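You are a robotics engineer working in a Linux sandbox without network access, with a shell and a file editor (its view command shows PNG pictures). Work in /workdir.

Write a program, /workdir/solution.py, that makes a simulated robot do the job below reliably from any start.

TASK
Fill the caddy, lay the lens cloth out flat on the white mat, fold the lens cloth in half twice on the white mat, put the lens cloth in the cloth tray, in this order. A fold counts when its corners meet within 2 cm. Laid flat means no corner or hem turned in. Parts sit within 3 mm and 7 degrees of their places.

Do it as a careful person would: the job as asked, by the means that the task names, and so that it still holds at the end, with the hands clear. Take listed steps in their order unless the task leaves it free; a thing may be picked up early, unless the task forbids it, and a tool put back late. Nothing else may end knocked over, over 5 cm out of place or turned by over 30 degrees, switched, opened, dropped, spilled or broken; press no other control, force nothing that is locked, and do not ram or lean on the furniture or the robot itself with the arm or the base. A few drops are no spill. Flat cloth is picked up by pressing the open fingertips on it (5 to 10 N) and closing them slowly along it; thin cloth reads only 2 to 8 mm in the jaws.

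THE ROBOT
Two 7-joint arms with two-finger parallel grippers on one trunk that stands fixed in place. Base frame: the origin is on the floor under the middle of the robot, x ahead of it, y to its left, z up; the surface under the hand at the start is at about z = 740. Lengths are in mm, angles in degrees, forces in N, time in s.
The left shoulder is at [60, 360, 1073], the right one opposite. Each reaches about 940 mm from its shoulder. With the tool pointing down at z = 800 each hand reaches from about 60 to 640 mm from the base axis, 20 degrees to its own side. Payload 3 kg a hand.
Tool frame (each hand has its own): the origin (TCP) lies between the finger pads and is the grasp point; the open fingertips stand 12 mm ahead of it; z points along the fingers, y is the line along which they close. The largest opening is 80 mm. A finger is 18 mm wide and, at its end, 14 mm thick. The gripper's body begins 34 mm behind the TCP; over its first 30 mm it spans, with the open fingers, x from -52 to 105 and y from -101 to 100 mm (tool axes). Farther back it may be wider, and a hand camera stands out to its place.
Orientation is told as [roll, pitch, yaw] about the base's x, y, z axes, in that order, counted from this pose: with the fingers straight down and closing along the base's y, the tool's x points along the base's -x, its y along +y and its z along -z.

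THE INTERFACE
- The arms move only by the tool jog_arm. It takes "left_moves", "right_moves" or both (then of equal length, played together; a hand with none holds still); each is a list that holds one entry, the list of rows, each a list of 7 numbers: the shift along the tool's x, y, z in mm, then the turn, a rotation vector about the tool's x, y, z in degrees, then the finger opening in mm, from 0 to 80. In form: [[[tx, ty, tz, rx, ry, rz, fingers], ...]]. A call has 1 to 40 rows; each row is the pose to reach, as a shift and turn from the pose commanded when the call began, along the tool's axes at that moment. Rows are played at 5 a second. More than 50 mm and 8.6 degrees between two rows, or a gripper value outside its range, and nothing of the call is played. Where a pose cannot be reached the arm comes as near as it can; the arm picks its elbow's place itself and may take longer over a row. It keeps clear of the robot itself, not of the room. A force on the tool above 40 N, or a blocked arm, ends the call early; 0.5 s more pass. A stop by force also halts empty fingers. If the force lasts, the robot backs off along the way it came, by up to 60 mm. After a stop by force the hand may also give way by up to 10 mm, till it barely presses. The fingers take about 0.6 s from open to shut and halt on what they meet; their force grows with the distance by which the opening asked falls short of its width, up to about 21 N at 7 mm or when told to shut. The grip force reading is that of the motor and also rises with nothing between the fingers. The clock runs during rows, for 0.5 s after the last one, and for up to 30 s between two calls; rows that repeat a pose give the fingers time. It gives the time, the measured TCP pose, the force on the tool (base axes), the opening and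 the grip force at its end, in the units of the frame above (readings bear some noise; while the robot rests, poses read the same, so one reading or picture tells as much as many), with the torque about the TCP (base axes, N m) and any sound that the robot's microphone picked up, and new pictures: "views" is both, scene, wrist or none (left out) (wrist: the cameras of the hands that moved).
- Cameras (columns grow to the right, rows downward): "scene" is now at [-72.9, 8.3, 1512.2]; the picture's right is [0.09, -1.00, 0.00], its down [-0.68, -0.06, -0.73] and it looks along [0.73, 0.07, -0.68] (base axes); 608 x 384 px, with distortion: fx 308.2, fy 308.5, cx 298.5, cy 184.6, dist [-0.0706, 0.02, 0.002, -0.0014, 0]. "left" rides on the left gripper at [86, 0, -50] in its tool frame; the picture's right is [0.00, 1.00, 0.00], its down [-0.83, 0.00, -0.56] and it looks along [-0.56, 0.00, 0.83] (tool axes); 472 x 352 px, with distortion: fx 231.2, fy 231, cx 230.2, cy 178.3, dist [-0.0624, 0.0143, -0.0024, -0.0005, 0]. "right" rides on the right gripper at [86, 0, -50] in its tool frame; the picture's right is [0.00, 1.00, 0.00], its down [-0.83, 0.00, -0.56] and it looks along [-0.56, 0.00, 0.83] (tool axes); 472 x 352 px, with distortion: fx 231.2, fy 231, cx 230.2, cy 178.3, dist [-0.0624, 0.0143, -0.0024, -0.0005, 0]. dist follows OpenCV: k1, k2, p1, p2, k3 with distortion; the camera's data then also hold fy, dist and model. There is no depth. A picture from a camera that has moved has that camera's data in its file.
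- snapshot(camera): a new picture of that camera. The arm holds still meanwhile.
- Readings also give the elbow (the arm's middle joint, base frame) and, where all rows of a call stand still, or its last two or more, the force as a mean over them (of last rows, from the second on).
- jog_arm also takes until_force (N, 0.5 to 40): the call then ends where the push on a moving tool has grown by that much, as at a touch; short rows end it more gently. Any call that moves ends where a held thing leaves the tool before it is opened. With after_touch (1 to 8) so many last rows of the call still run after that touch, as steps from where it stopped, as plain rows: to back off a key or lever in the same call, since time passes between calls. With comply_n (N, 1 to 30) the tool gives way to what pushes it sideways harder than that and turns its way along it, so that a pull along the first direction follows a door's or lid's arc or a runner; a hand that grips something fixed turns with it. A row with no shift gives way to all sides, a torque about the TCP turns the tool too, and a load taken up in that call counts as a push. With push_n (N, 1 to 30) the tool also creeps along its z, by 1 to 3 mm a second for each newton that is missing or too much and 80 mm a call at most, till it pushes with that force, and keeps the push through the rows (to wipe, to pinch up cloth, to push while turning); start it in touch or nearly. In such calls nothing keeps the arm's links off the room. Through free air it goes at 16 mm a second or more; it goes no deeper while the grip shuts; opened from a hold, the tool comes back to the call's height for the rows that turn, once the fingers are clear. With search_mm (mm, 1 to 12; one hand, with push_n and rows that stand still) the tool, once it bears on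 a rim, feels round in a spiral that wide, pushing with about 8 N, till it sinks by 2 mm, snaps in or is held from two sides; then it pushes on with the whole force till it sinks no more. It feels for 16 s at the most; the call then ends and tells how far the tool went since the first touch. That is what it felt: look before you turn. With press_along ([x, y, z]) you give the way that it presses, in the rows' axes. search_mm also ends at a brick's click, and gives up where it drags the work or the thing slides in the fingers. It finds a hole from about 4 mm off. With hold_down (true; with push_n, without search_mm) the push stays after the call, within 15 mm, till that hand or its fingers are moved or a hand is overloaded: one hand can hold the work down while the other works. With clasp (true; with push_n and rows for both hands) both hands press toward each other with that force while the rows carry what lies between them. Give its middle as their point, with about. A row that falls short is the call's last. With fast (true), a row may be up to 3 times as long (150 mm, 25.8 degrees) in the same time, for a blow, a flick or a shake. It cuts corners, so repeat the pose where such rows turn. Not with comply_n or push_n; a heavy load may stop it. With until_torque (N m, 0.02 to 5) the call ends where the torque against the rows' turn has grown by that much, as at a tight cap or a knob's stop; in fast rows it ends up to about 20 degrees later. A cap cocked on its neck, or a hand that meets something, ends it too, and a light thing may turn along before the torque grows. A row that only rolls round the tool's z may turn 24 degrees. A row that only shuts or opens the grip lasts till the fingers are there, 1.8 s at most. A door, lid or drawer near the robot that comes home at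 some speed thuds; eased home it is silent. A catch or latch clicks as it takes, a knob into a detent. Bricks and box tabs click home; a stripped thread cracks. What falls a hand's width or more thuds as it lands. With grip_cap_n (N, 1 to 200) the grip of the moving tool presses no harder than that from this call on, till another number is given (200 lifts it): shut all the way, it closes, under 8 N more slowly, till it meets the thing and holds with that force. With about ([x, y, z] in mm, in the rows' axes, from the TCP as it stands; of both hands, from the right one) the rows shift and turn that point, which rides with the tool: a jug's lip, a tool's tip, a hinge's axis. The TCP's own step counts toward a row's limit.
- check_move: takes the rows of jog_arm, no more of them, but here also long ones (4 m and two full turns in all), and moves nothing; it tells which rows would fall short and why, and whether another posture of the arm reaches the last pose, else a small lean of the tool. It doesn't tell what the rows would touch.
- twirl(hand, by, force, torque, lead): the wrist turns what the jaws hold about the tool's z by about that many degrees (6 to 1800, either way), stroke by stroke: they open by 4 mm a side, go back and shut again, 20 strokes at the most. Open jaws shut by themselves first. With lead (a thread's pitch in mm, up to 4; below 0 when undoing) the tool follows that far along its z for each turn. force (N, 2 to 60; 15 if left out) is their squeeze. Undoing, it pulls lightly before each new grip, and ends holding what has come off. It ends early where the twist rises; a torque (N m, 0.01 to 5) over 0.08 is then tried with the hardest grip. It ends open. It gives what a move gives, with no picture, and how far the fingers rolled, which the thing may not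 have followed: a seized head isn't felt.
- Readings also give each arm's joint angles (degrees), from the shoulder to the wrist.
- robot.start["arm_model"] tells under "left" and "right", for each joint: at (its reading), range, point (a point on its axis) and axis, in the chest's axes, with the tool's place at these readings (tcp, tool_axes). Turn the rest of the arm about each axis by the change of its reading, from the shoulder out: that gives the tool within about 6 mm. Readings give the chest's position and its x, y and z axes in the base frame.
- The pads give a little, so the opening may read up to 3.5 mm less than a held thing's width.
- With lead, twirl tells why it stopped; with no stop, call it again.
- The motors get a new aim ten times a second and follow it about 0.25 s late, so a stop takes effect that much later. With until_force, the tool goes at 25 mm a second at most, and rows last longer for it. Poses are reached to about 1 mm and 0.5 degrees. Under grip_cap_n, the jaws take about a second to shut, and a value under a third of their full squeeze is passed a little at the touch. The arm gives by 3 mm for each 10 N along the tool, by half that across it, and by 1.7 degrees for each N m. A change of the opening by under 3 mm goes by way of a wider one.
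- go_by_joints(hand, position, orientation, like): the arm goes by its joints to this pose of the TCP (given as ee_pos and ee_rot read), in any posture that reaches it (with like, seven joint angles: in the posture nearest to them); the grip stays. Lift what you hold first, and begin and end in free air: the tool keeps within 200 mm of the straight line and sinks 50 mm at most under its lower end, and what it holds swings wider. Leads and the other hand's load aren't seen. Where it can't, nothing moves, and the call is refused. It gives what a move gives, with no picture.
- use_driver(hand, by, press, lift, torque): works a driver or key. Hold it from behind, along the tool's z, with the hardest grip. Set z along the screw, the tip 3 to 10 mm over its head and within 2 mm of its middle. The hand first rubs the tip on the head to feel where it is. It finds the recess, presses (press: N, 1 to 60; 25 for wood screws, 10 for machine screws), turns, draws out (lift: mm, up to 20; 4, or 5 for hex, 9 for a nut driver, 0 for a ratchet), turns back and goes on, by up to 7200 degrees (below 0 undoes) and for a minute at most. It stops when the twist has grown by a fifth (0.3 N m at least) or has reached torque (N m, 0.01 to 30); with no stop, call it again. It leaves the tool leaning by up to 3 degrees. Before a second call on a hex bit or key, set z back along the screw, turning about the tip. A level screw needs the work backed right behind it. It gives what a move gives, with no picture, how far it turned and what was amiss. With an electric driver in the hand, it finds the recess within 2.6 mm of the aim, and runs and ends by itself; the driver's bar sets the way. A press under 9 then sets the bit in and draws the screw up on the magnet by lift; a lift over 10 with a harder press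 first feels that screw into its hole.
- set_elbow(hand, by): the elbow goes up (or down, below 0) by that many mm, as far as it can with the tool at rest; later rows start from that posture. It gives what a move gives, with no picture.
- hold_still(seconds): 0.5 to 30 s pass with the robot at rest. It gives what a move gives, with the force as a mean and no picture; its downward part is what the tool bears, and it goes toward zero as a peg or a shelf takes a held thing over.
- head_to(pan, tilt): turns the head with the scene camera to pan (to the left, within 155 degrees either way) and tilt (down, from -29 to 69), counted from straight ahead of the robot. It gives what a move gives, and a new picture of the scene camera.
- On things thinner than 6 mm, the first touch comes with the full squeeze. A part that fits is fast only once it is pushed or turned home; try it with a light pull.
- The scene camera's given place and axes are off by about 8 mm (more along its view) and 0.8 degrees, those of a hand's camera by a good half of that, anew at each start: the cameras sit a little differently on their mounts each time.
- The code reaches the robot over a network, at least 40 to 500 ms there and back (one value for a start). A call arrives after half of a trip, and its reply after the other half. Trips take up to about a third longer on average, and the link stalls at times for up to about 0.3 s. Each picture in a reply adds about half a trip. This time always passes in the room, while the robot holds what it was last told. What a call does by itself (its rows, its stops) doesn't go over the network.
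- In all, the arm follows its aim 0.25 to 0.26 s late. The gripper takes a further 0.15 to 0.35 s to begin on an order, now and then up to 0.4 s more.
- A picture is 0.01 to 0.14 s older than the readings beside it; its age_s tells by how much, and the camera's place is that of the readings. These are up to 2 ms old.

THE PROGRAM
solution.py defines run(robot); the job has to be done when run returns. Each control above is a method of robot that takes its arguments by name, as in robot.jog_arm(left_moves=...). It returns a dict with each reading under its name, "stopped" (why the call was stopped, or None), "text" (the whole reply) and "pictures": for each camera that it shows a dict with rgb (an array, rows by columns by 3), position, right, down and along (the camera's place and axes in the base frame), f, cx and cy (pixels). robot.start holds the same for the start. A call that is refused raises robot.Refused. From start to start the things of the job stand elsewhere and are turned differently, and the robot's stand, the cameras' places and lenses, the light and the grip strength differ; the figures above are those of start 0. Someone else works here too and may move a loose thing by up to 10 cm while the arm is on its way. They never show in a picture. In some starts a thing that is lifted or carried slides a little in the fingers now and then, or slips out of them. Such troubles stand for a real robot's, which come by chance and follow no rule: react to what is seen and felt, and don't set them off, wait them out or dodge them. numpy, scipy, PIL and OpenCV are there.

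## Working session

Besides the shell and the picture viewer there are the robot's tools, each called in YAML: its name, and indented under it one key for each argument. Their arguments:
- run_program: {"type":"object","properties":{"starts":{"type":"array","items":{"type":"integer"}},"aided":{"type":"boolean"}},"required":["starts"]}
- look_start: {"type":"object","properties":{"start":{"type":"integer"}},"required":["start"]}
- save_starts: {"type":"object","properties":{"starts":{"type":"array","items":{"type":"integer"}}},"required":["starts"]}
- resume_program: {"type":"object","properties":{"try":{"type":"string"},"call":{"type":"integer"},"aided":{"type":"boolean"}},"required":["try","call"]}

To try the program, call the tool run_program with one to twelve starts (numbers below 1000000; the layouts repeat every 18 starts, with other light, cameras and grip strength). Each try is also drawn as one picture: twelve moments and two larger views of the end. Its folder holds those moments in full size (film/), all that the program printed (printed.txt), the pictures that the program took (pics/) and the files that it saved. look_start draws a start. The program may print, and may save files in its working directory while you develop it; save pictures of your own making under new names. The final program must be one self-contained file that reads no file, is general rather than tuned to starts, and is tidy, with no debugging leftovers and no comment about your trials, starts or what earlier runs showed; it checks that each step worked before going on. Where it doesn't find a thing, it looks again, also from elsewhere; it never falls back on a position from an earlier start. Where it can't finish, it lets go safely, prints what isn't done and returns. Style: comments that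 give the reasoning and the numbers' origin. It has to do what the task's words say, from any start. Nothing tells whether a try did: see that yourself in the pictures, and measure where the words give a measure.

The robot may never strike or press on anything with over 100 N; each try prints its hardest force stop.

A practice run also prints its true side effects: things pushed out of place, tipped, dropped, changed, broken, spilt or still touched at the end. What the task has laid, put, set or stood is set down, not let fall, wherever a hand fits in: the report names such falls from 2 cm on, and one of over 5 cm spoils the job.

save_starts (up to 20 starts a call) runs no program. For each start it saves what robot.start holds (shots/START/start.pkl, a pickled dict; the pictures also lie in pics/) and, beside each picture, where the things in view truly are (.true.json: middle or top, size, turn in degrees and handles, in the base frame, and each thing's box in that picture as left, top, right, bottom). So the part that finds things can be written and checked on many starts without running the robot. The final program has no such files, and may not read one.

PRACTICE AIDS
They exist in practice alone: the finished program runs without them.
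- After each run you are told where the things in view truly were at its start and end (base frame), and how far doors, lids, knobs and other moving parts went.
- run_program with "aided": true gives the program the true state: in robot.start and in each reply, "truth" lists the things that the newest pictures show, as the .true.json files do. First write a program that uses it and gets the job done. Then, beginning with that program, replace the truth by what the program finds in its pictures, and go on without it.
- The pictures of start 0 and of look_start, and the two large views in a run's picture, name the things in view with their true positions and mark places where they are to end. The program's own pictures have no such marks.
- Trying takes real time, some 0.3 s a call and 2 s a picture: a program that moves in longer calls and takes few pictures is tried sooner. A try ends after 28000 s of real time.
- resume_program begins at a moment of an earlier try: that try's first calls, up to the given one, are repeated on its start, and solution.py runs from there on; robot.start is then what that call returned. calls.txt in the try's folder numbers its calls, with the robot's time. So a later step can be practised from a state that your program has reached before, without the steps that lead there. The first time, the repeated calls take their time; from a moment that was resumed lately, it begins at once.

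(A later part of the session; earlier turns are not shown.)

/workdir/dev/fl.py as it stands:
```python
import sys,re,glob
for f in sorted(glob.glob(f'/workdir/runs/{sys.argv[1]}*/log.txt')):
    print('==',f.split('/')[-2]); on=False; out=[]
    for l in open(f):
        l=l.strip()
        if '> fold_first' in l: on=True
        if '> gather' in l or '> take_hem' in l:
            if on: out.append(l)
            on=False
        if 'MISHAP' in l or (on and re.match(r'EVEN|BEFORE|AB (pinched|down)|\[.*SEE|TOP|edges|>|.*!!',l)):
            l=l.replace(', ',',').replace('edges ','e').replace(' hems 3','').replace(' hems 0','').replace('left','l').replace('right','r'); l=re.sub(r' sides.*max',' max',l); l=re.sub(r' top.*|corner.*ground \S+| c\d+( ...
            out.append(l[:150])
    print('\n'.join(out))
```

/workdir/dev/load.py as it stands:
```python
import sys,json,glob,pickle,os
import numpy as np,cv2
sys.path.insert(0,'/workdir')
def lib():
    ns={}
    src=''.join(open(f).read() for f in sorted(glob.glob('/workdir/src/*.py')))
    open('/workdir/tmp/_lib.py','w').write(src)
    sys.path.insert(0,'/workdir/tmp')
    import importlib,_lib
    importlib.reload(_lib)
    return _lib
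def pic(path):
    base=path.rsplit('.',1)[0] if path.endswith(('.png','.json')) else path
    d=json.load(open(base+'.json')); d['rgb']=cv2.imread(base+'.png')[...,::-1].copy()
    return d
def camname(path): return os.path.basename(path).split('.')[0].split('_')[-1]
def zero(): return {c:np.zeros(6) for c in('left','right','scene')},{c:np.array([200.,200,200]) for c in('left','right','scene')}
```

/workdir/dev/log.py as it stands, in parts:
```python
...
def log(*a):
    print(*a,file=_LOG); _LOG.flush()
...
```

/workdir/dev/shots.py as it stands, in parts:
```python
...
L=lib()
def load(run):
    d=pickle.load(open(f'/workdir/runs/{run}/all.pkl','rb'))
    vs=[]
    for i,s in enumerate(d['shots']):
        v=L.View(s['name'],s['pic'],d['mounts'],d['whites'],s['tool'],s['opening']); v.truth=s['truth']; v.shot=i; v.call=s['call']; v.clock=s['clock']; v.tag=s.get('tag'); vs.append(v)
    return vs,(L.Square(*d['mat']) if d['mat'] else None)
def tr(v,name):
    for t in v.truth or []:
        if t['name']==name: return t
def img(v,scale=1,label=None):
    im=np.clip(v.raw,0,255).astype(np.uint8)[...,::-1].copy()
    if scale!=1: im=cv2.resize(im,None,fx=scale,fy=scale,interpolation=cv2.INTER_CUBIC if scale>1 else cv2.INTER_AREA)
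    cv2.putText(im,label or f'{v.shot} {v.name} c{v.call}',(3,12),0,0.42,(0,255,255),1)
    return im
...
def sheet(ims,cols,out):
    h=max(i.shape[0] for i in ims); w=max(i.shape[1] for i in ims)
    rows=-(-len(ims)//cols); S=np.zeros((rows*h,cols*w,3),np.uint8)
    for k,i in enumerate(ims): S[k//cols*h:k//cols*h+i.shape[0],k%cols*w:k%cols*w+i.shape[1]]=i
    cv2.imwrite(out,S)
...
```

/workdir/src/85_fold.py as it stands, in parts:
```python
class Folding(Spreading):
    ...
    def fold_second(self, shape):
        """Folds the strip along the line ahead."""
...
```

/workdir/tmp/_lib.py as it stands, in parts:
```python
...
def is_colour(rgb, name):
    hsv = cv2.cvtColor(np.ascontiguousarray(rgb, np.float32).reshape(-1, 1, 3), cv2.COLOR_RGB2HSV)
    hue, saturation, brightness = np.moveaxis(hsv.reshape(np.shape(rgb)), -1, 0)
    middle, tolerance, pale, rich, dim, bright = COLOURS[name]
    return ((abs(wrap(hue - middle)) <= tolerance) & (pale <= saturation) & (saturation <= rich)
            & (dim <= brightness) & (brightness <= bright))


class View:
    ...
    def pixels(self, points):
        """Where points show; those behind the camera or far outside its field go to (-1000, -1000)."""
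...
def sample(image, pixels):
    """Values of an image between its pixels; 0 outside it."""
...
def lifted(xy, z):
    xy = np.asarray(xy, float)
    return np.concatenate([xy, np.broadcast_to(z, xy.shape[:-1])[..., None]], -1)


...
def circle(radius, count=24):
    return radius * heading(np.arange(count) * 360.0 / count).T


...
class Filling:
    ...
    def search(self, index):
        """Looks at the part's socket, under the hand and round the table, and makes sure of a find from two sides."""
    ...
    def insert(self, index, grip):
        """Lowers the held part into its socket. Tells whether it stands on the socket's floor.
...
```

```bash
cd /workdir; python3 dev/fl.py 097 | grep -v "EVEN\|^e\[" | cut -c1-200
```

```text
== 097_start54
> fold_first c177
BEFORE l +0.00 F6.7 r +0.04 F6.0 394s
AB pinched #48 c191 402s x [846,610,612,846] y [-56,-57,223,221] z [1,1,2,1] max 365 h 18 l w2.0 r w1.9
AB down #49 c196 411s x [724,725,725,725] y [-54,-56,222,220] z [2,1,1,2] max 278 h 26 l w1.8 r w1.9
[420s] SEE 50 a0.480 at [657,82] t0 [140,278] blunt 10  TRUE [[724,-53],[725,-56],[725,222],[725,220]] max 278
> fold_second c200
BEFORE l -0.01 F5.6 r -0.02 F5.0 455s
BEFORE l -0.05 F7.0 r -0.07 F7.6 460s
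AB pinched #57 c230 469s x [722,725,736,714] y [-15,-41,199,195] z [2,2,1,2] max 240 h 52 l w1.7 r w3.0
AB down #58 c235 479s x [704,694,727,703] y [160,200,205,201] z [1,1,1,2] max 51 h 31 l w1.7 r w1.9
[492s] SEE 59 a0.233 at [655,132] t2 [136,145] blunt 19  TRUE [[705,159],[694,200],[723,206],[699,205]] max 50
TOP 60 c242  i3 x [-15,-25,4,-20] y [-44,-2,3,2] z [1,1,1,3] max 50 est 23 3
TOP 61 c251  i3 x [-15,-25,9,-7] y [-44,-2,2,-1] z [1,1,1,2] max 51 est 3 2
> stow c251
> slide_tray c254
[542s] SEE 64 a0.231 at [658,134] t0 [138,146] blunt 28  TRUE [[705,159],[694,200],[728,205],[712,202]] max 51
[574s] SEE 65 a0.256 at [656,-231] t-27 [160,146] blunt 27  TRUE [[647,-143],[605,-157],[612,-142],[616,-161]] max 44
TOP 66 c277  i3 x [18,-14,2,-13] y [-28,3,4,-8] z [1,1,1,3] max 44 est 36 36
> gather c277
== 097_start55
> fold_first c177
BEFORE l +0.01 F5.6 r +0.04 F5.7 384s
AB pinched #48 c186 393s x [854,618,615,854] y [-357,-356,-78,-82] z [1,1,1,1] max 367 h 18 l w1.9 r w2.2
AB down #49 c191 403s x [722,724,727,725] y [-358,-356,-79,-84] z [4,3,1,2] max 279 h 27 l w1.9 r w2.2
[412s] SEE 50 a0.477 at [659,-219] t-1 [140,278] blunt 10  TRUE [[722,-358],[724,-356],[727,-79],[726,-84]] max 279
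> fold_second c195
BEFORE l -0.07 F5.8 r +0.01 F7.1 445s
BEFORE l -0.03 F6.3 r +0.01 F5.7 449s
AB pinched #57 c224 458s x [719,730,735,718] y [-339,-341,-100,-105] z [2,2,1,2] max 241 h 33 l w4.6 r w2.3
AB down #58 c229 469s x [699,695,718,710] y [-112,-100,-94,-99] z [1,1,1,2] max 26 h 29 l w1.9 r w2.2
[482s] SEE 59 a0.237 at [648,-170] t4 [138,146] blunt 27  TRUE [[698,-112],[692,-100],[712,-95],[706,-101]] max 22
TOP 60 c236  i3 x [-12,-17,3,-3] y [-13,0,4,-2] z [1,1,1,2] max 22 est 2 2
> stow c236
> slide_tray c238
[520s] SEE 63 a0.234 at [649,-171] t5 [137,149] blunt 26  TRUE [[698,-112],[692,-100],[712,-95],[706,-101]] max 22
[545s] SEE 64 a0.244 at [665,-519] t-23 [158,145] blunt 36  TRUE [[631,-432],[621,-439],[629,-423],[633,-433]] max 18
TOP 65 c261  i3 x [-4,-14,3,-4] y [-4,2,1,-7] z [1,1,1,3] max 18 est 7 2
> slide_tray c263
== 097_start56
> fold_first c255
BEFORE l -0.05 F8.1 r -0.06 F6.9 614s
AB pinched #72 c268 622s x [846,610,608,842] y [-53,-56,222,224] z [1,1,4,1] max 364 h 19 l w2.0 r w2.2
AB down #73 c273 632s x [726,725,726,725] y [-56,-57,220,219] z [2,2,1,2] max 277 h 26 l w2.0 r w2.2
[642s] SEE 74 a0.475 at [660,82] t-0 [139,279] blunt 13  TRUE [[725,-56],[724,-57],[726,220],[725,219]] max 277
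> fold_second c277
BEFORE l -0.06 F7.0 r +0.01 F5.6 675s
BEFORE l -0.03 F5.1 r +0.01 F5.0 681s
[684s] !! jog_arm stopped: stopped in row 1 (r hand): the held thing l the tool; the commanded pose is now the measured one
AB pinched #81 c303 688s x [711,723,732,723] y [-27,-40,202,178] z [2,4,1,2] max 242 h 45 l w2.0 r w2.1
AB down #82 c308 699s x [667,703,730,706] y [183,200,205,190] z [9,1,1,3] max 67 h 38 l w2.0 r w1.7
[712s] SEE 83 a0.236 at [662,135] t-2 [134,157] blunt 19  TRUE [[667,184],[704,201],[733,205],[709,190]] max 70
> gather c313
== 097_start57
> fold_first c174
BEFORE l +0.05 F7.8 r +0.14 F6.8 384s
AB pinched #48 c186 391s x [612,845,850,612] y [42,53,321,320] z [4,15,1,1] max 367 h 21 l w2.3 r w1.9
AB down #49 c191 401s x [722,718,724,725] y [40,53,320,318] z [1,17,1,1] max 280 h 26 l w2.3 r w1.9
[410s] SEE 50 a0.481 at [658,180] t1 [140,280] blunt 13  TRUE [[722,40],[717,53],[724,320],[725,318]] max 280
> fold_second c195
BEFORE l -0.04 F5.8 r +0.05 F6.9 440s
BEFORE l -0.02 F4.8 r +0.05 F5.6 446s
AB pinched #57 c222 454s x [734,716,720,723] y [66,78,301,302] z [1,16,2,1] max 236 h 25 l w2.2 r w8.2
AB down #58 c227 464s x [714,715,715,716] y [302,289,305,307] z [2,1,6,4] max 18 h 31 l w2.2 r w7.7
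[482s] SEE 59 a0.240 at [655,226] t6 [145,146] blunt 25  TRUE [[714,300],[715,288],[717,299],[716,305]] max 17
TOP 60 c234  i2 x [-3,-3,0,0] y [-2,-14,-3,3] z [2,1,4,3] max 17 est 5 2
> stow c234
> slide_tray c236
[514s] SEE 63 a0.240 at [653,229] t4 [145,144] blunt 23  TRUE [[714,300],[715,288],[717,299],[716,305]] max 17
[541s] SEE 64 a0.234 at [652,-126] t-24 [147,142] blunt 27  TRUE [[614,-35],[626,-37],[610,-42],[608,-41]] max 19
TOP 65 c258  i2 x [1,4,-7,-7] y [2,-10,2,5] z [3,1,4,3] max 19 est 7 10
> slide_tray c260
== 097_start58
> fold_first c194
BEFORE l -0.05 F7.9 r +0.02 F6.0 437s
AB pinched #56 c203 444s x [611,853,852,616] y [45,48,324,323] z [1,1,1,1] max 369 h 19 l w1.8 r w2.0
AB down #57 c208 455s x [724,724,721,722] y [45,49,324,322] z [1,2,1,1] max 279 h 27 l w1.8 r w2.0
[464s] SEE 58 a0.481 at [656,183] t1 [140,279] blunt 11  TRUE [[724,45],[724,49],[721,324],[722,322]] max 279
> fold_second c212
BEFORE l +0.04 F6.8 r -0.00 F4.7 511s
BEFORE l -0.04 F5.0 r +0.03 F7.0 516s
AB pinched #67 c249 526s x [734,726,721,726] y [67,70,304,303] z [1,2,1,1] max 237 h 25 l w2.6 r w1.7
AB down #68 c254 537s x [738,734,716,728] y [298,283,302,303] z [1,1,2,2] max 26 h 31 l w2.8 r w1.7
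[555s] SEE 69 a0.247 at [665,231] t0 [144,148] blunt 30  TRUE [[738,298],[734,282],[725,297],[728,303]] max 22
TOP 70 c261  i2 x [8,4,-5,-2] y [0,-16,-1,5] z [1,1,3,2] max 22 est 13 13
> stow c261
> slide_tray c263
[588s] SEE 73 a0.247 at [663,232] t-1 [143,148] blunt 29  TRUE [[738,298],[734,282],[725,297],[728,303]] max 22
[620s] SEE 74 a0.240 at [660,-123] t-32 [148,148] blunt 31  TRUE [[639,-23],[654,-29],[642,-40],[630,-34]] max 25
TOP 75 c285  i2 x [3,6,-10,-11] y [1,-15,-10,3] z [1,1,4,3] max 25 est 16 2
> slide_tray c287
== 097_start59
> fold_first c179
BEFORE l -0.05 F7.9 r +0.05 F6.5 407s
[409s] !! jog_arm stopped: stopped in row 3 (l hand): the held thing l the tool; the commanded pose is now the measured one
AB pinched #50 c191 415s x [614,852,850,611] y [323,312,40,45] z [1,9,1,1] max 368 h 22 l w1.9 r w2.0
AB down #51 c196 426s x [726,721,714,702] y [317,302,55,40] z [1,10,1,3] max 278 h 32 l w1.9 r w2.0
[434s] SEE 52 a0.447 at [653,179] t-2 [139,281] blunt 21  TRUE [[726,317],[721,302],[719,61],[702,41]] max 277
> take_hem c200
> fold_first c243
BEFORE l +0.01 F8.9 r +0.04 F6.2 567s
AB pinched #57 c255 573s x [619,852,852,616] y [321,311,41,42] z [1,7,6,1] max 364 h 18 l w2.0 r w2.0
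AB down #58 c260 583s x [725,722,724,723] y [321,315,46,44] z [2,8,8,7] max 277 h 27 l w2.0 r w2.0
[592s] SEE 59 a0.476 at [659,182] t0 [139,282] blunt 11  TRUE [[725,321],[721,316],[724,46],[723,44]] max 277
> fold_second c264
BEFORE l -0.02 F9.0 r +0.01 F5.6 619s
BEFORE l -0.02 F6.2 r -0.05 F6.4 623s
AB pinched #66 c287 632s x [729,709,707,723] y [301,294,68,63] z [1,8,7,11] max 238 h 33 l w3.0 r w9.6
AB down #67 c292 643s x [723,716,691,699] y [308,297,290,301] z [1,8,0,1] max 37 h 31 l w2.9 r w9.7
[656s] SEE 68 a0.251 at [646,230] t1 [149,146] blunt 27  TRUE [[718,304],[711,294],[691,290],[697,301]] max 30
TOP 69 c299  i1 x [3,-4,-24,-18] y [3,-7,-11,0] z [1,8,0,1] max 30 est 11 4
> stow c299
> slide_tray c301
[689s] SEE 72 a0.250 at [646,230] t1 [149,146] blunt 29  TRUE [[718,304],[711,294],[691,290],[697,301]] max 30
[722s] SEE 73 a0.234 at [667,-115] t-24 [150,138] blunt 29  TRUE [[630,-23],[635,-35],[627,-39],[622,-41]] max 20
TOP 74 c323  i1 x [2,-6,-13,-17] y [3,-7,-1,3] z [1,9,1,1] max 20 est 10 3
> slide_tray c325
== 097_start60
> fold_first c227
BEFORE l -0.05 F8.2 r +0.08 F7.3 577s
AB pinched #62 c238 587s x [619,622,861,855] y [322,44,46,323] z [1,3,1,1] max 367 h 18 l w2.0 r w1.9
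AB down #63 c243 598s x [726,725,725,726] y [323,46,45,320] z [1,1,3,2] max 278 h 26 l w2.0 r w1.9
[608s] SEE 64 a0.483 at [658,184] t0 [142,278] blunt 10  TRUE [[726,323],[725,46],[725,45],[726,320]] max 278
> fold_second c247
BEFORE l +0.00 F7.3 r +0.01 F6.6 643s
BEFORE l -0.04 F4.9 r -0.05 F5.9 649s
AB pinched #71 c273 654s x [733,728,722,718] y [302,63,67,299] z [2,1,3,2] max 239 h 30 l w1.8 r w1.7
AB down #72 c278 666s x [738,711,702,706] y [303,304,295,309] z [2,1,0,3] max 37 h 29 l w1.8 r w1.8
[680s] SEE 73 a0.239 at [666,235] t1 [144,147] blunt 18  TRUE [[735,306],[709,302],[702,295],[701,308]] max 35
TOP 74 c285  i3 x [2,-24,-31,-32] y [3,-1,-7,6] z [3,2,1,5] max 35 est 34 4
TOP 75 c294  i3 x [17,-14,-31,-9] y [-3,-2,-7,-1] z [2,1,1,3] max 48 est 24 3
TOP 76 c303  i0 x [20,-13,-31,1] y [-6,-2,-7,-6] z [2,1,1,2] max 51 est 2 2
> stow c303
> slide_tray c305
[750s] SEE 79 a0.244 at [672,237] t-6 [150,152] blunt 25  TRUE [[753,298],[720,301],[702,295],[734,297]] max 51
> slide_tray c323
== 097_start61

== 097_start62
MISHAP c217 in hold_neighbours: the cloth is not in the fingers [0.1,1.5]
== 097_start63
> fold_first c172
BEFORE l +0.04 F7.6 r +0.06 F6.5 376s
AB pinched #48 c182 383s x [614,853,853,616] y [321,319,42,42] z [1,1,1,1] max 367 h 18 l w2.0 r w1.9
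AB down #49 c187 393s x [724,724,724,723] y [323,321,44,45] z [1,2,3,2] max 279 h 25 l w2.0 r w1.9
[402s] SEE 50 a0.472 at [657,184] t-0 [139,279] blunt 10  TRUE [[724,323],[724,321],[724,44],[723,45]] max 279
> fold_second c191
BEFORE l -0.04 F6.3 r +0.06 F7.4 432s
BEFORE l -0.05 F6.7 r -0.09 F5.6 438s
AB pinched #57 c218 442s x [736,716,713,727] y [300,298,62,62] z [1,2,3,3] max 239 h 29 l w2.5 r w4.8
AB down #58 c223 452s x [731,697,680,704] y [303,302,284,299] z [1,2,0,1] max 54 h 36 l w2.5 r w2.2
[465s] SEE 59 a0.240 at [660,216] t6 [135,154] blunt 25  TRUE [[718,299],[685,295],[680,283],[702,298]] max 41
> gather c228
== 097_start66
> fold_first c284
BEFORE l -0.05 F7.1 r -0.01 F7.2 700s
AB pinched #72 c293 706s x [614,847,840,609] y [-58,-52,219,219] z [1,4,2,1] max 361 h 18 l w1.8 r w1.9
AB down #73 c298 717s x [721,720,721,727] y [-55,-54,217,220] z [1,6,3,3] max 275 h 28 l w1.8 r w1.9
[727s] SEE 74 a0.476 at [657,81] t-1 [139,278] blunt 12  TRUE [[721,-55],[719,-53],[721,217],[727,220]] max 275
> fold_second c302
== 097_start67
> fold_first c199
BEFORE l +0.02 F6.2 r +0.03 F6.6 432s
AB pinched #57 c208 441s x [606,609,844,849] y [100,378,383,107] z [1,4,1,1] max 370 h 18 l w2.1 r w1.8
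AB down #58 c213 451s x [725,725,724,726] y [94,370,372,99] z [1,1,1,1] max 278 h 26 l w2.1 r w1.8
[460s] SEE 59 a0.479 at [657,233] t0 [140,276] blunt 10  TRUE [[725,94],[725,370],[724,372],[726,99]] max 278
> fold_second c217
BEFORE l -0.01 F6.3 r -0.00 F6.2 490s
BEFORE l +0.00 F4.3 r +0.05 F6.1 496s
AB pinched #66 c245 504s x [729,725,721,715] y [112,355,354,115] z [1,1,2,2] max 243 h 23 l w3.7 r w7.0
AB down #67 c250 514s x [717,719,719,715] y [299,308,303,294] z [1,3,4,1] max 15 h 28 l w4.6 r w7.0
[531s] SEE 68 a0.240 at [653,232] t3 [143,145] blunt 23  TRUE [[717,299],[719,306],[720,302],[715,294]] max 13
TOP 69 c257  i1 x [-1,1,2,-3] y [-3,4,0,-8] z [1,3,3,1] max 13 est 4 2
> stow c257
> slide_tray c259
[561s] SEE 72 a0.240 at [653,232] t3 [143,145] blunt 21  TRUE [[717,299],[719,306],[720,302],[715,294]] max 13
[597s] SEE 73 a0.229 at [662,-71] t-27 [143,140] blunt 16  TRUE [[632,23],[626,20],[629,19],[636,21]] max 10
TOP 74 c281  i2 x [4,-1,-1,4] y [0,4,1,-4] z [1,2,3,1] max 10 est 5 9
> slide_tray c283
```

```bash
cd /workdir; cat dev/shots.py; cat tmp/p24.py; cat dev/dbg.py; cat src/20_view.py; ls runs/097_start54 runs/097_start54/* | head -40
```

```text
import sys; sys.path.insert(0,'/workdir/dev')
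from load import *
L=lib()
def load(run):
    d=pickle.load(open(f'/workdir/runs/{run}/all.pkl','rb'))
    vs=[]
    for i,s in enumerate(d['shots']):
        v=L.View(s['name'],s['pic'],d['mounts'],d['whites'],s['tool'],s['opening']); v.truth=s['truth']; v.shot=i; v.call=s['call']; v.clock=s['clock']; v.tag=s.get('tag'); vs.append(v)
    return vs,(L.Square(*d['mat']) if d['mat'] else None)
def tr(v,name):
    for t in v.truth or []:
        if t['name']==name: return t
def img(v,scale=1,label=None):
    im=np.clip(v.raw,0,255).astype(np.uint8)[...,::-1].copy()
    if scale!=1: im=cv2.resize(im,None,fx=scale,fy=scale,interpolation=cv2.INTER_CUBIC if scale>1 else cv2.INTER_AREA)
    cv2.putText(im,label or f'{v.shot} {v.name} c{v.call}',(3,12),0,0.42,(0,255,255),1)
    return im
def dots(im,px,scale,col=(0,0,255),r=1):
    for p in np.reshape(px,(-1,2)): cv2.circle(im,(int(round((p[0]+.5)*scale-.5)),int(round((p[1]+.5)*scale-.5))),r,col,-1)
def sheet(ims,cols,out):
    h=max(i.shape[0] for i in ims); w=max(i.shape[1] for i in ims)
    rows=-(-len(ims)//cols); S=np.zeros((rows*h,cols*w,3),np.uint8)
    for k,i in enumerate(ims): S[k//cols*h:k//cols*h+i.shape[0],k%cols*w:k%cols*w+i.shape[1]]=i
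    cv2.imwrite(out,S)
if __name__=='__main__':
    out,cols,scale=sys.argv[1],int(sys.argv[2]),float(sys.argv[3]); ims=[]
    for a in sys.argv[4:]:
        run,ids=a.split(':'); vs,_=load(run)
        for t in ids.split(','):
            r=range(int(t.split('-')[0]),min(int(t.split('-')[1])+1,len(vs))) if '-' in t[1:] else [int(t)]
            ims+=[img(vs[i],scale) for i in r if i<len(vs)]
    sheet(ims,cols,out)
import sys,re; sys.path.insert(0,'/workdir/dev')
from shots import *
ims=[]
for s in sys.argv[2:]:
    run=f'{sys.argv[1]}_start{s}'; vs,_=load(run); t=open(f'/workdir/runs/{run}/log.txt').read()
    i=int(re.search(r'AB at24 #(\d+)',t)[1])
    for k in (i-2,i-1): ims.append(img(vs[k],1,f'{s} {vs[k].name} w{vs[k].opening:.0f}'))
sheet(ims,4,'/workdir/tmp/a.png')

# ---- development aids (never part of the final program)
import pickle, time
_T0=time.time()
def truth_of(r,name):
    for t in r.get('truth',[]) or []:
        if t['name']==name: return t
def keep(obj,name):
    pickle.dump(obj,open(name+'.pkl','wb'))
def say(arms,tag,hands=HANDS):
    r=arms.reply
    print(f"[{r['clock']:.0f}s] {tag} "+' | '.join(f"{h[0]} {np.round(arms.measured(h),1).tolist()} w{arms.width(h)} F{r[h+'_force']}" for h in hands)+(f" STOP {r['stopped']}" if r['stopped'] else ''))
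def tcloth(r,tag=''):
    t=truth_of(r,'lens cloth')
    if t: print('   CLOTH',tag,[[int(v) for v in c] for c in t['own_corners']],'top',t['top_z'],'open',t['lies_open'])
    return t

# ------------------------------------------------------------------------------------------- pictures

TABLE = 740.0           # the task's figure for the work surface
MAT_TOP = TABLE + 2.0
HAND_CAMERA = np.array([86.0, 0.0, -50.0])      # the task's figures, in the tool's axes

# Hue, its tolerance, least and most saturation, least and most brightness, with the mat as white. The hues were
# read from pictures of the things; they stay within 3 degrees under all lights.
COLOURS = {
    "red": (3, 12, 0.45, 1, 0.15, 9), "orange": (29, 8, 0.55, 1, 0.2, 9), "yellow": (47, 9, 0.42, 1, 0.16, 9),
    "green": (136, 20, 0.27, 1, 0.14, 0.7), "blue": (218, 12, 0.42, 1, 0.22, 9), "dark": (0, 180, 0, 1, 0.01, 0.3),
    "white": (0, 180, 0, 0.14, 0.4, 9), "grey": (0, 180, 0, 0.11, 0.2, 9), "table": (138, 40, 0.12, 0.4, 0.2, 9),
}


def is_colour(rgb, name):
    hsv = cv2.cvtColor(np.ascontiguousarray(rgb, np.float32).reshape(-1, 1, 3), cv2.COLOR_RGB2HSV)
    hue, saturation, brightness = np.moveaxis(hsv.reshape(np.shape(rgb)), -1, 0)
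    middle, tolerance, pale, rich, dim, bright = COLOURS[name]
    return ((abs(wrap(hue - middle)) <= tolerance) & (pale <= saturation) & (saturation <= rich)
            & (dim <= brightness) & (brightness <= bright))


class View:
    """A picture with its camera. mounts[name] is that camera's true place on its mount: a shift and a turn
    in the camera's own axes, found by calibrate(). whites[name] is how that camera shows the white mat."""

    def __init__(self, name, picture, mounts, whites, tool=None, opening=80.0):
        self.name, self.mounts, self.whites = name, mounts, whites
        self.tool, self.opening, self.masks = tool, opening, {}
        self.raw = np.asarray(picture["rgb"], np.float32)
        self.size = self.raw.shape[1::-1]
        self.given_place = np.array(picture["position"], float)
        # A hand camera's place is told with a standing error of up to 1 mm, which the resting tool's reading lacks.
        if tool is not None and dist(tool[:3] + axes(tool) @ HAND_CAMERA, self.given_place) < 2.5:
            self.given_place = tool[:3] + axes(tool) @ HAND_CAMERA
        given = np.array([picture["right"], picture["down"], picture["along"]], float).T
        self.given_axes = Rotation.from_matrix(given).as_matrix()
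        self.focal = np.array([picture["f"], picture.get("fy", picture["f"])], float)
        self.centre = np.array([picture["cx"], picture["cy"]], float)
        self.lens = np.array(picture.get("dist", np.zeros(5)), float)

    @property
    def place(self):
        return self.given_place + self.given_axes @ self.mounts[self.name][:3]

    @property
    def axes(self):
        return self.given_axes @ Rotation.from_rotvec(self.mounts[self.name][3:], degrees=True).as_matrix()

    @property
    def rgb(self):
        """Colours with the mat's white as 1, which takes out the camera's cast and brightness."""
        return self.raw / self.whites[self.name]

    def mask(self, colour):
        """1 where the picture has that colour. "clear" is where the hand's own fingers hide nothing."""
        if colour not in self.masks:
            found = self._clear() if colour == "clear" else is_colour(self.rgb, colour)
            self.masks[colour] = found.astype(np.float32)
        return self.masks[colour]

    def _clear(self):
        clear = np.zeros(self.raw.shape[:2], np.uint8)
        clear[2:-2, 2:-2] = 1
        for sign, (near, far) in itertools.product((-1, 1), zip(FINGER, FINGER[1:])) if self.tool is not None else ():
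            block = [(x, sign * (self.opening / 2 + y), z) for z, half, inner, outer in (near, far)
                     for x in (-half - 1, half + 1) for y in (inner - 1, outer + 1)]
            corners = self.pixels(self.tool[:3] + np.array(block) @ axes(self.tool).T)
            cv2.fillConvexPoly(clear, cv2.convexHull(np.round(corners[corners[:, 0] > -999]).astype(np.int32)), 0)
        return clear

    def pixels(self, points):
        """Where points show; those behind the camera or far outside its field go to (-1000, -1000)."""
        q = (np.asarray(points, float) - self.place) @ self.axes
        x, y = (q[..., i] / np.maximum(q[..., 2], 1e-3) for i in (0, 1))
        r2 = x * x + y * y
        seen = (q[..., 2] > 1) & (r2 < 3.0)
        x, y, r2 = x * seen, y * seen, r2 * seen
        k1, k2, p1, p2, k3 = self.lens
        gain = 1 + r2 * (k1 + r2 * (k2 + r2 * k3))
        bent = np.stack([x * gain + 2 * p1 * x * y + p2 * (r2 + 2 * x * x),
                         y * gain + 2 * p2 * x * y + p1 * (r2 + 2 * y * y)], -1)
        return np.where(seen[..., None], bent * self.focal + self.centre, -1000.0)

    def rays(self, pixels):
        pixels = np.asarray(pixels, float)
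        flat = cv2.undistortPointsIter(((pixels - self.centre) / self.focal).reshape(-1, 1, 2), np.eye(3), self.lens,
                                       None, None, (cv2.TERM_CRITERIA_COUNT, 20, 0)).reshape(-1, 2)
        return (np.c_[flat, np.ones(len(flat))] @ self.axes.T).reshape(pixels.shape[:-1] + (3,))

    def on_plane(self, pixels, z):
        rays = self.rays(pixels)
        return self.place + rays * ((z - self.place[2]) / rays[..., 2:])

    def inside(self, pixels, margin=1.0):
        return np.all((pixels >= margin) & (pixels <= np.array(self.size) - 1 - margin), -1)


def sample(image, pixels):
    """Values of an image between its pixels; 0 outside it."""
    flat = np.asarray(pixels, np.float32).reshape(-1, 2)
    width = 1000        # OpenCV takes maps of under 32767 rows and columns
    padded = np.zeros(((len(flat) // width + 1) * width, 2), np.float32)
    padded[:len(flat)] = flat
    out = cv2.remap(np.asarray(image, np.float32), padded.reshape(-1, width, 2), None, cv2.INTER_LINEAR)
    return out.reshape((-1,) + image.shape[2:])[:len(flat)].reshape(np.shape(pixels)[:-1] + image.shape[2:])


def lifted(xy, z):
    xy = np.asarray(xy, float)
    return np.concatenate([xy, np.broadcast_to(z, xy.shape[:-1])[..., None]], -1)


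class Grid:
    """A map of the table: rows along x, columns along y."""

    def __init__(self, low, high, cell):
        self.low, self.cell = np.array(low, float), cell
        self.xy = np.stack(np.meshgrid(np.arange(low[0], high[0], cell), np.arange(low[1], high[1], cell),
                                       indexing="ij"), -1)

    def place(self, row_column):
        return self.low + np.asarray(row_column, float) * self.cell

    def value(self, image, xy):
        return sample(image, ((np.asarray(xy) - self.low) / self.cell)[..., ::-1])

    def of(self, view, image, z=MAT_TOP):
        return sample(image, view.pixels(lifted(self.xy, z)))

    def share(self, views, colour, z=MAT_TOP):
        """In what share of the pictures that show a place it has that colour; 0 where none shows it."""
        hits, shown = 0.0, 0.0
        for view in views:
            pixels = view.pixels(lifted(self.xy, z))
            hits += sample(view.mask(colour) * view.mask("clear"), pixels)
            shown += sample(view.mask("clear"), pixels)
        return hits / np.maximum(shown, 1)

    def mean_at(self, image, offsets):
        """For each place, the mean of the map at these offsets from it."""
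        cells = np.round(np.asarray(offsets) / self.cell).astype(int)
        size = np.abs(cells).max()
        kernel = np.zeros((2 * size + 1,) * 2, np.float32)
        np.add.at(kernel, tuple((cells + size).T), 1 / len(cells))
        return cv2.filter2D(image.astype(np.float32), -1, kernel, borderType=cv2.BORDER_REPLICATE)

    def peak(self, image):
        return float(image.max()), self.place(np.unravel_index(image.argmax(), image.shape))


def turned(points, degrees):
    """Points, flat or in space, turned about the vertical."""
    points = np.array(points, float)
    points[..., :2] = points[..., :2] @ np.array([heading(degrees), heading(degrees + 90)])
    return points


def spread(*spans):
    """All combinations of the steps; each span is (most, step) and runs from -most to most."""
    return np.array(list(itertools.product(*[np.arange(-most, most + step / 2, step) for most, step in spans])))

runs/097_start54/all.pkl
runs/097_start54/bench.pkl
runs/097_start54/calls.txt
runs/097_start54/film.png
runs/097_start54/joints.txt
runs/097_start54/log.txt
runs/097_start54/printed.txt
runs/097_start54/solution.py

runs/097_start54:
all.pkl
bench.pkl
calls.txt
film
film.png
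joints.txt
log.txt
pics
printed.txt
solution.py

runs/097_start54/film:
00_0s.png
01_43s.png
02_97s.png
03_137s.png
04_187s.png
05_250s.png
06_402s.png
07_469s.png
08_562s.png
09_657s.png
10_676s.png
11_718s.png

runs/097_start54/pics:
000_left.json
000_left.png
000_right.json
000_right.png
```

```bash
cd /workdir; cat > tmp/q.py <<'EOF'
import sys,re,glob; sys.path.insert(0,'/workdir/dev')
from shots import *
import numpy as np
def rect(v,c,half=100,k=1.9,z=745):
    s=np.arange(-half,half,1/k); xy=np.stack(np.meshgrid(-s,-s,indexing='ij'),-1)+c
    im=L.sample(v.raw,v.pixels(L.lifted(xy,z)))
    g=im[...,:2].sum(-1); m=L.is_colour(im/v.whites[v.name],'yellow'); med=np.median(g[m]) if m.any() else 300
    out=np.clip((g/med-0.7)/0.5*255,0,255).astype(np.uint8); out=np.dstack([out]*3); out[~m]=(out[~m]*0.3+[90,40,0]).astype(np.uint8)
    t=tr(v,'lens cloth')
    for q in (t['own_corners'] if t else []):
        cv2.circle(out,(int((half-(q[1]-c[1]))*k),int((half-(q[0]-c[0]))*k)),2,(0,0,255),-1)
    return out
ims=[]
for f in sorted(glob.glob('/workdir/runs/09[67]*/log.txt')):
    run=f.split('/')[-2]; t=open(f).read()
    for m in re.finditer(r'> fold_second.*?laid.*?SEE shot (\d+) \S+ at \[(\d+), (-?\d+)\][^\n]*max (\d+)',t,re.S):
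        vs,_=load(run); v=vs[int(m[1])]
        im=rect(v,np.array([float(m[2]),float(m[3])]),half=95,k=1.7); cv2.putText(im,f'{run[-2:]} max {m[4]}',(3,14),0,0.5,(0,255,255),1); ims.append(im)
sheet(ims,4,'/workdir/tmp/a.png')
EOF
python3 tmp/q.py
```

```text
(no output)
```

View /workdir/tmp/a.png

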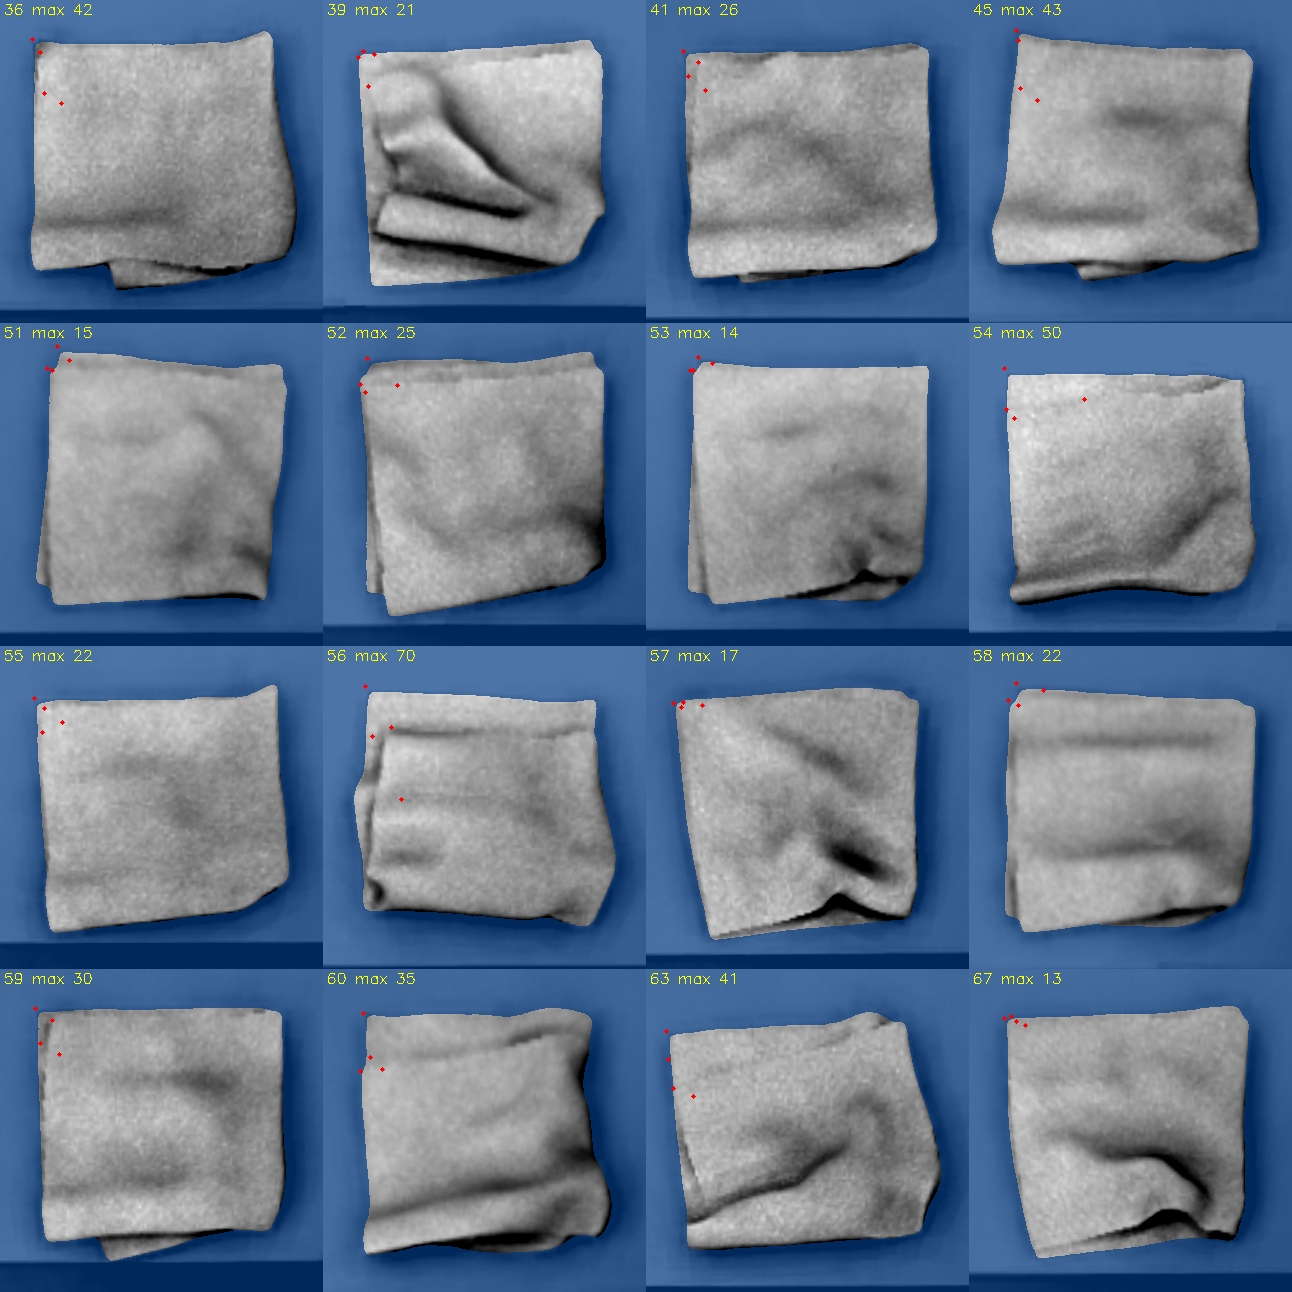

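```bash
cd /workdir; cat > tmp/p24b.py <<'EOF'
import sys,re; sys.path.insert(0,'/workdir/dev')
from shots import *
ims=[]
for run in sys.argv[2:]:
    run=run.replace('_','_start'); vs,_=load(run); t=open(f'/workdir/runs/{run}/log.txt').read()
    i=int(re.search(r'AB at24 #(\d+)',t)[1])
    v=vs[i-int(sys.argv[1])]
    im=img(v,1.35,' ')[60:400,140:480].copy(); cv2.putText(im,f'{run[-2:]} {v.name} w{v.opening:.0f}',(3,14),0,0.5,(0,0,255),1); ims.append(im)
sheet(ims,4,'/workdir/tmp/a.png')
EOF
python3 tmp/p24b.py 1 096_36 096_45 097_63 097_54 097_56 097_60 097_59 097_55 096_53 097_57 097_58 097_67
```

```text
(no output)
```

View /workdir/tmp/a.png

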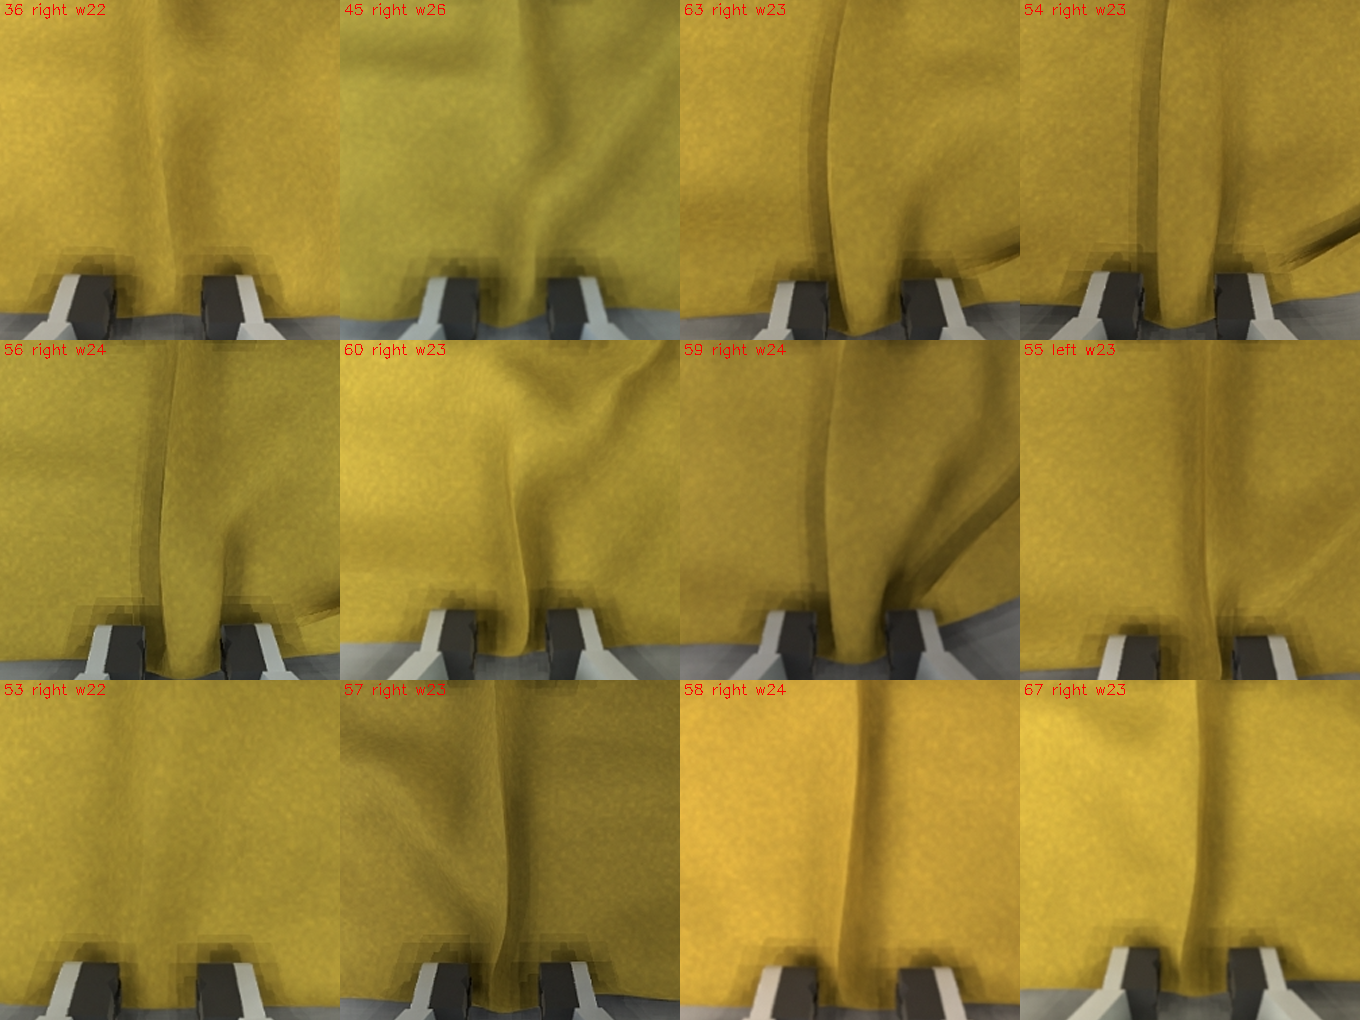

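```bash
cd /workdir; for r in $(ls runs | cut -c1-3 | sort -u | tail -40); do n=$(cat runs/${r}_*/log.txt 2>/dev/null | grep -c "> fold_second"); echo -n "$r:$n/$(ls -d runs/${r}_* | wc -l) "; done; echo; for r in 095 094 093 092 091 090; do echo "=== $r"; cat runs/${r}_*/log.txt | grep -A14 "> fold_second" | grep -o "^AB [a-z0-9]*\|^FOUR [a-z0-9]*" | sort | uniq -c; done
```

```text
058:0/1 059:0/1 060:0/1 061:0/1 062:0/1 063:0/1 064:0/1 065:0/1 066:0/1 067:1/1 068:0/1 069:0/1 070:0/8 071:0/1 072:0/1 073:0/1 074:0/1 075:0/1 076:0/1 077:0/1 078:0/8 079:3/8 080:5/12 081:1/1 082:1/1 083:1/1 084:1/1 085:0/1 086:0/1 087:0/1 088:0/1 089:1/1 090:1/1 091:1/1 092:1/1 093:1/1 094:13/12 095:8/12 096:8/12 097:10/12 
=== 095
      6 AB down
      6 AB hang
      7 AB pinched
=== 094
     11 AB pinched
      6 AB smoothed
=== 093
      1 AB folded
      1 AB pinched
=== 092
      3 AB at
      1 AB folded
      4 AB leg
      1 AB pinched
      1 AB pressed
=== 091
      1 AB folded
      2 AB patted
      1 AB pinched
=== 090
```

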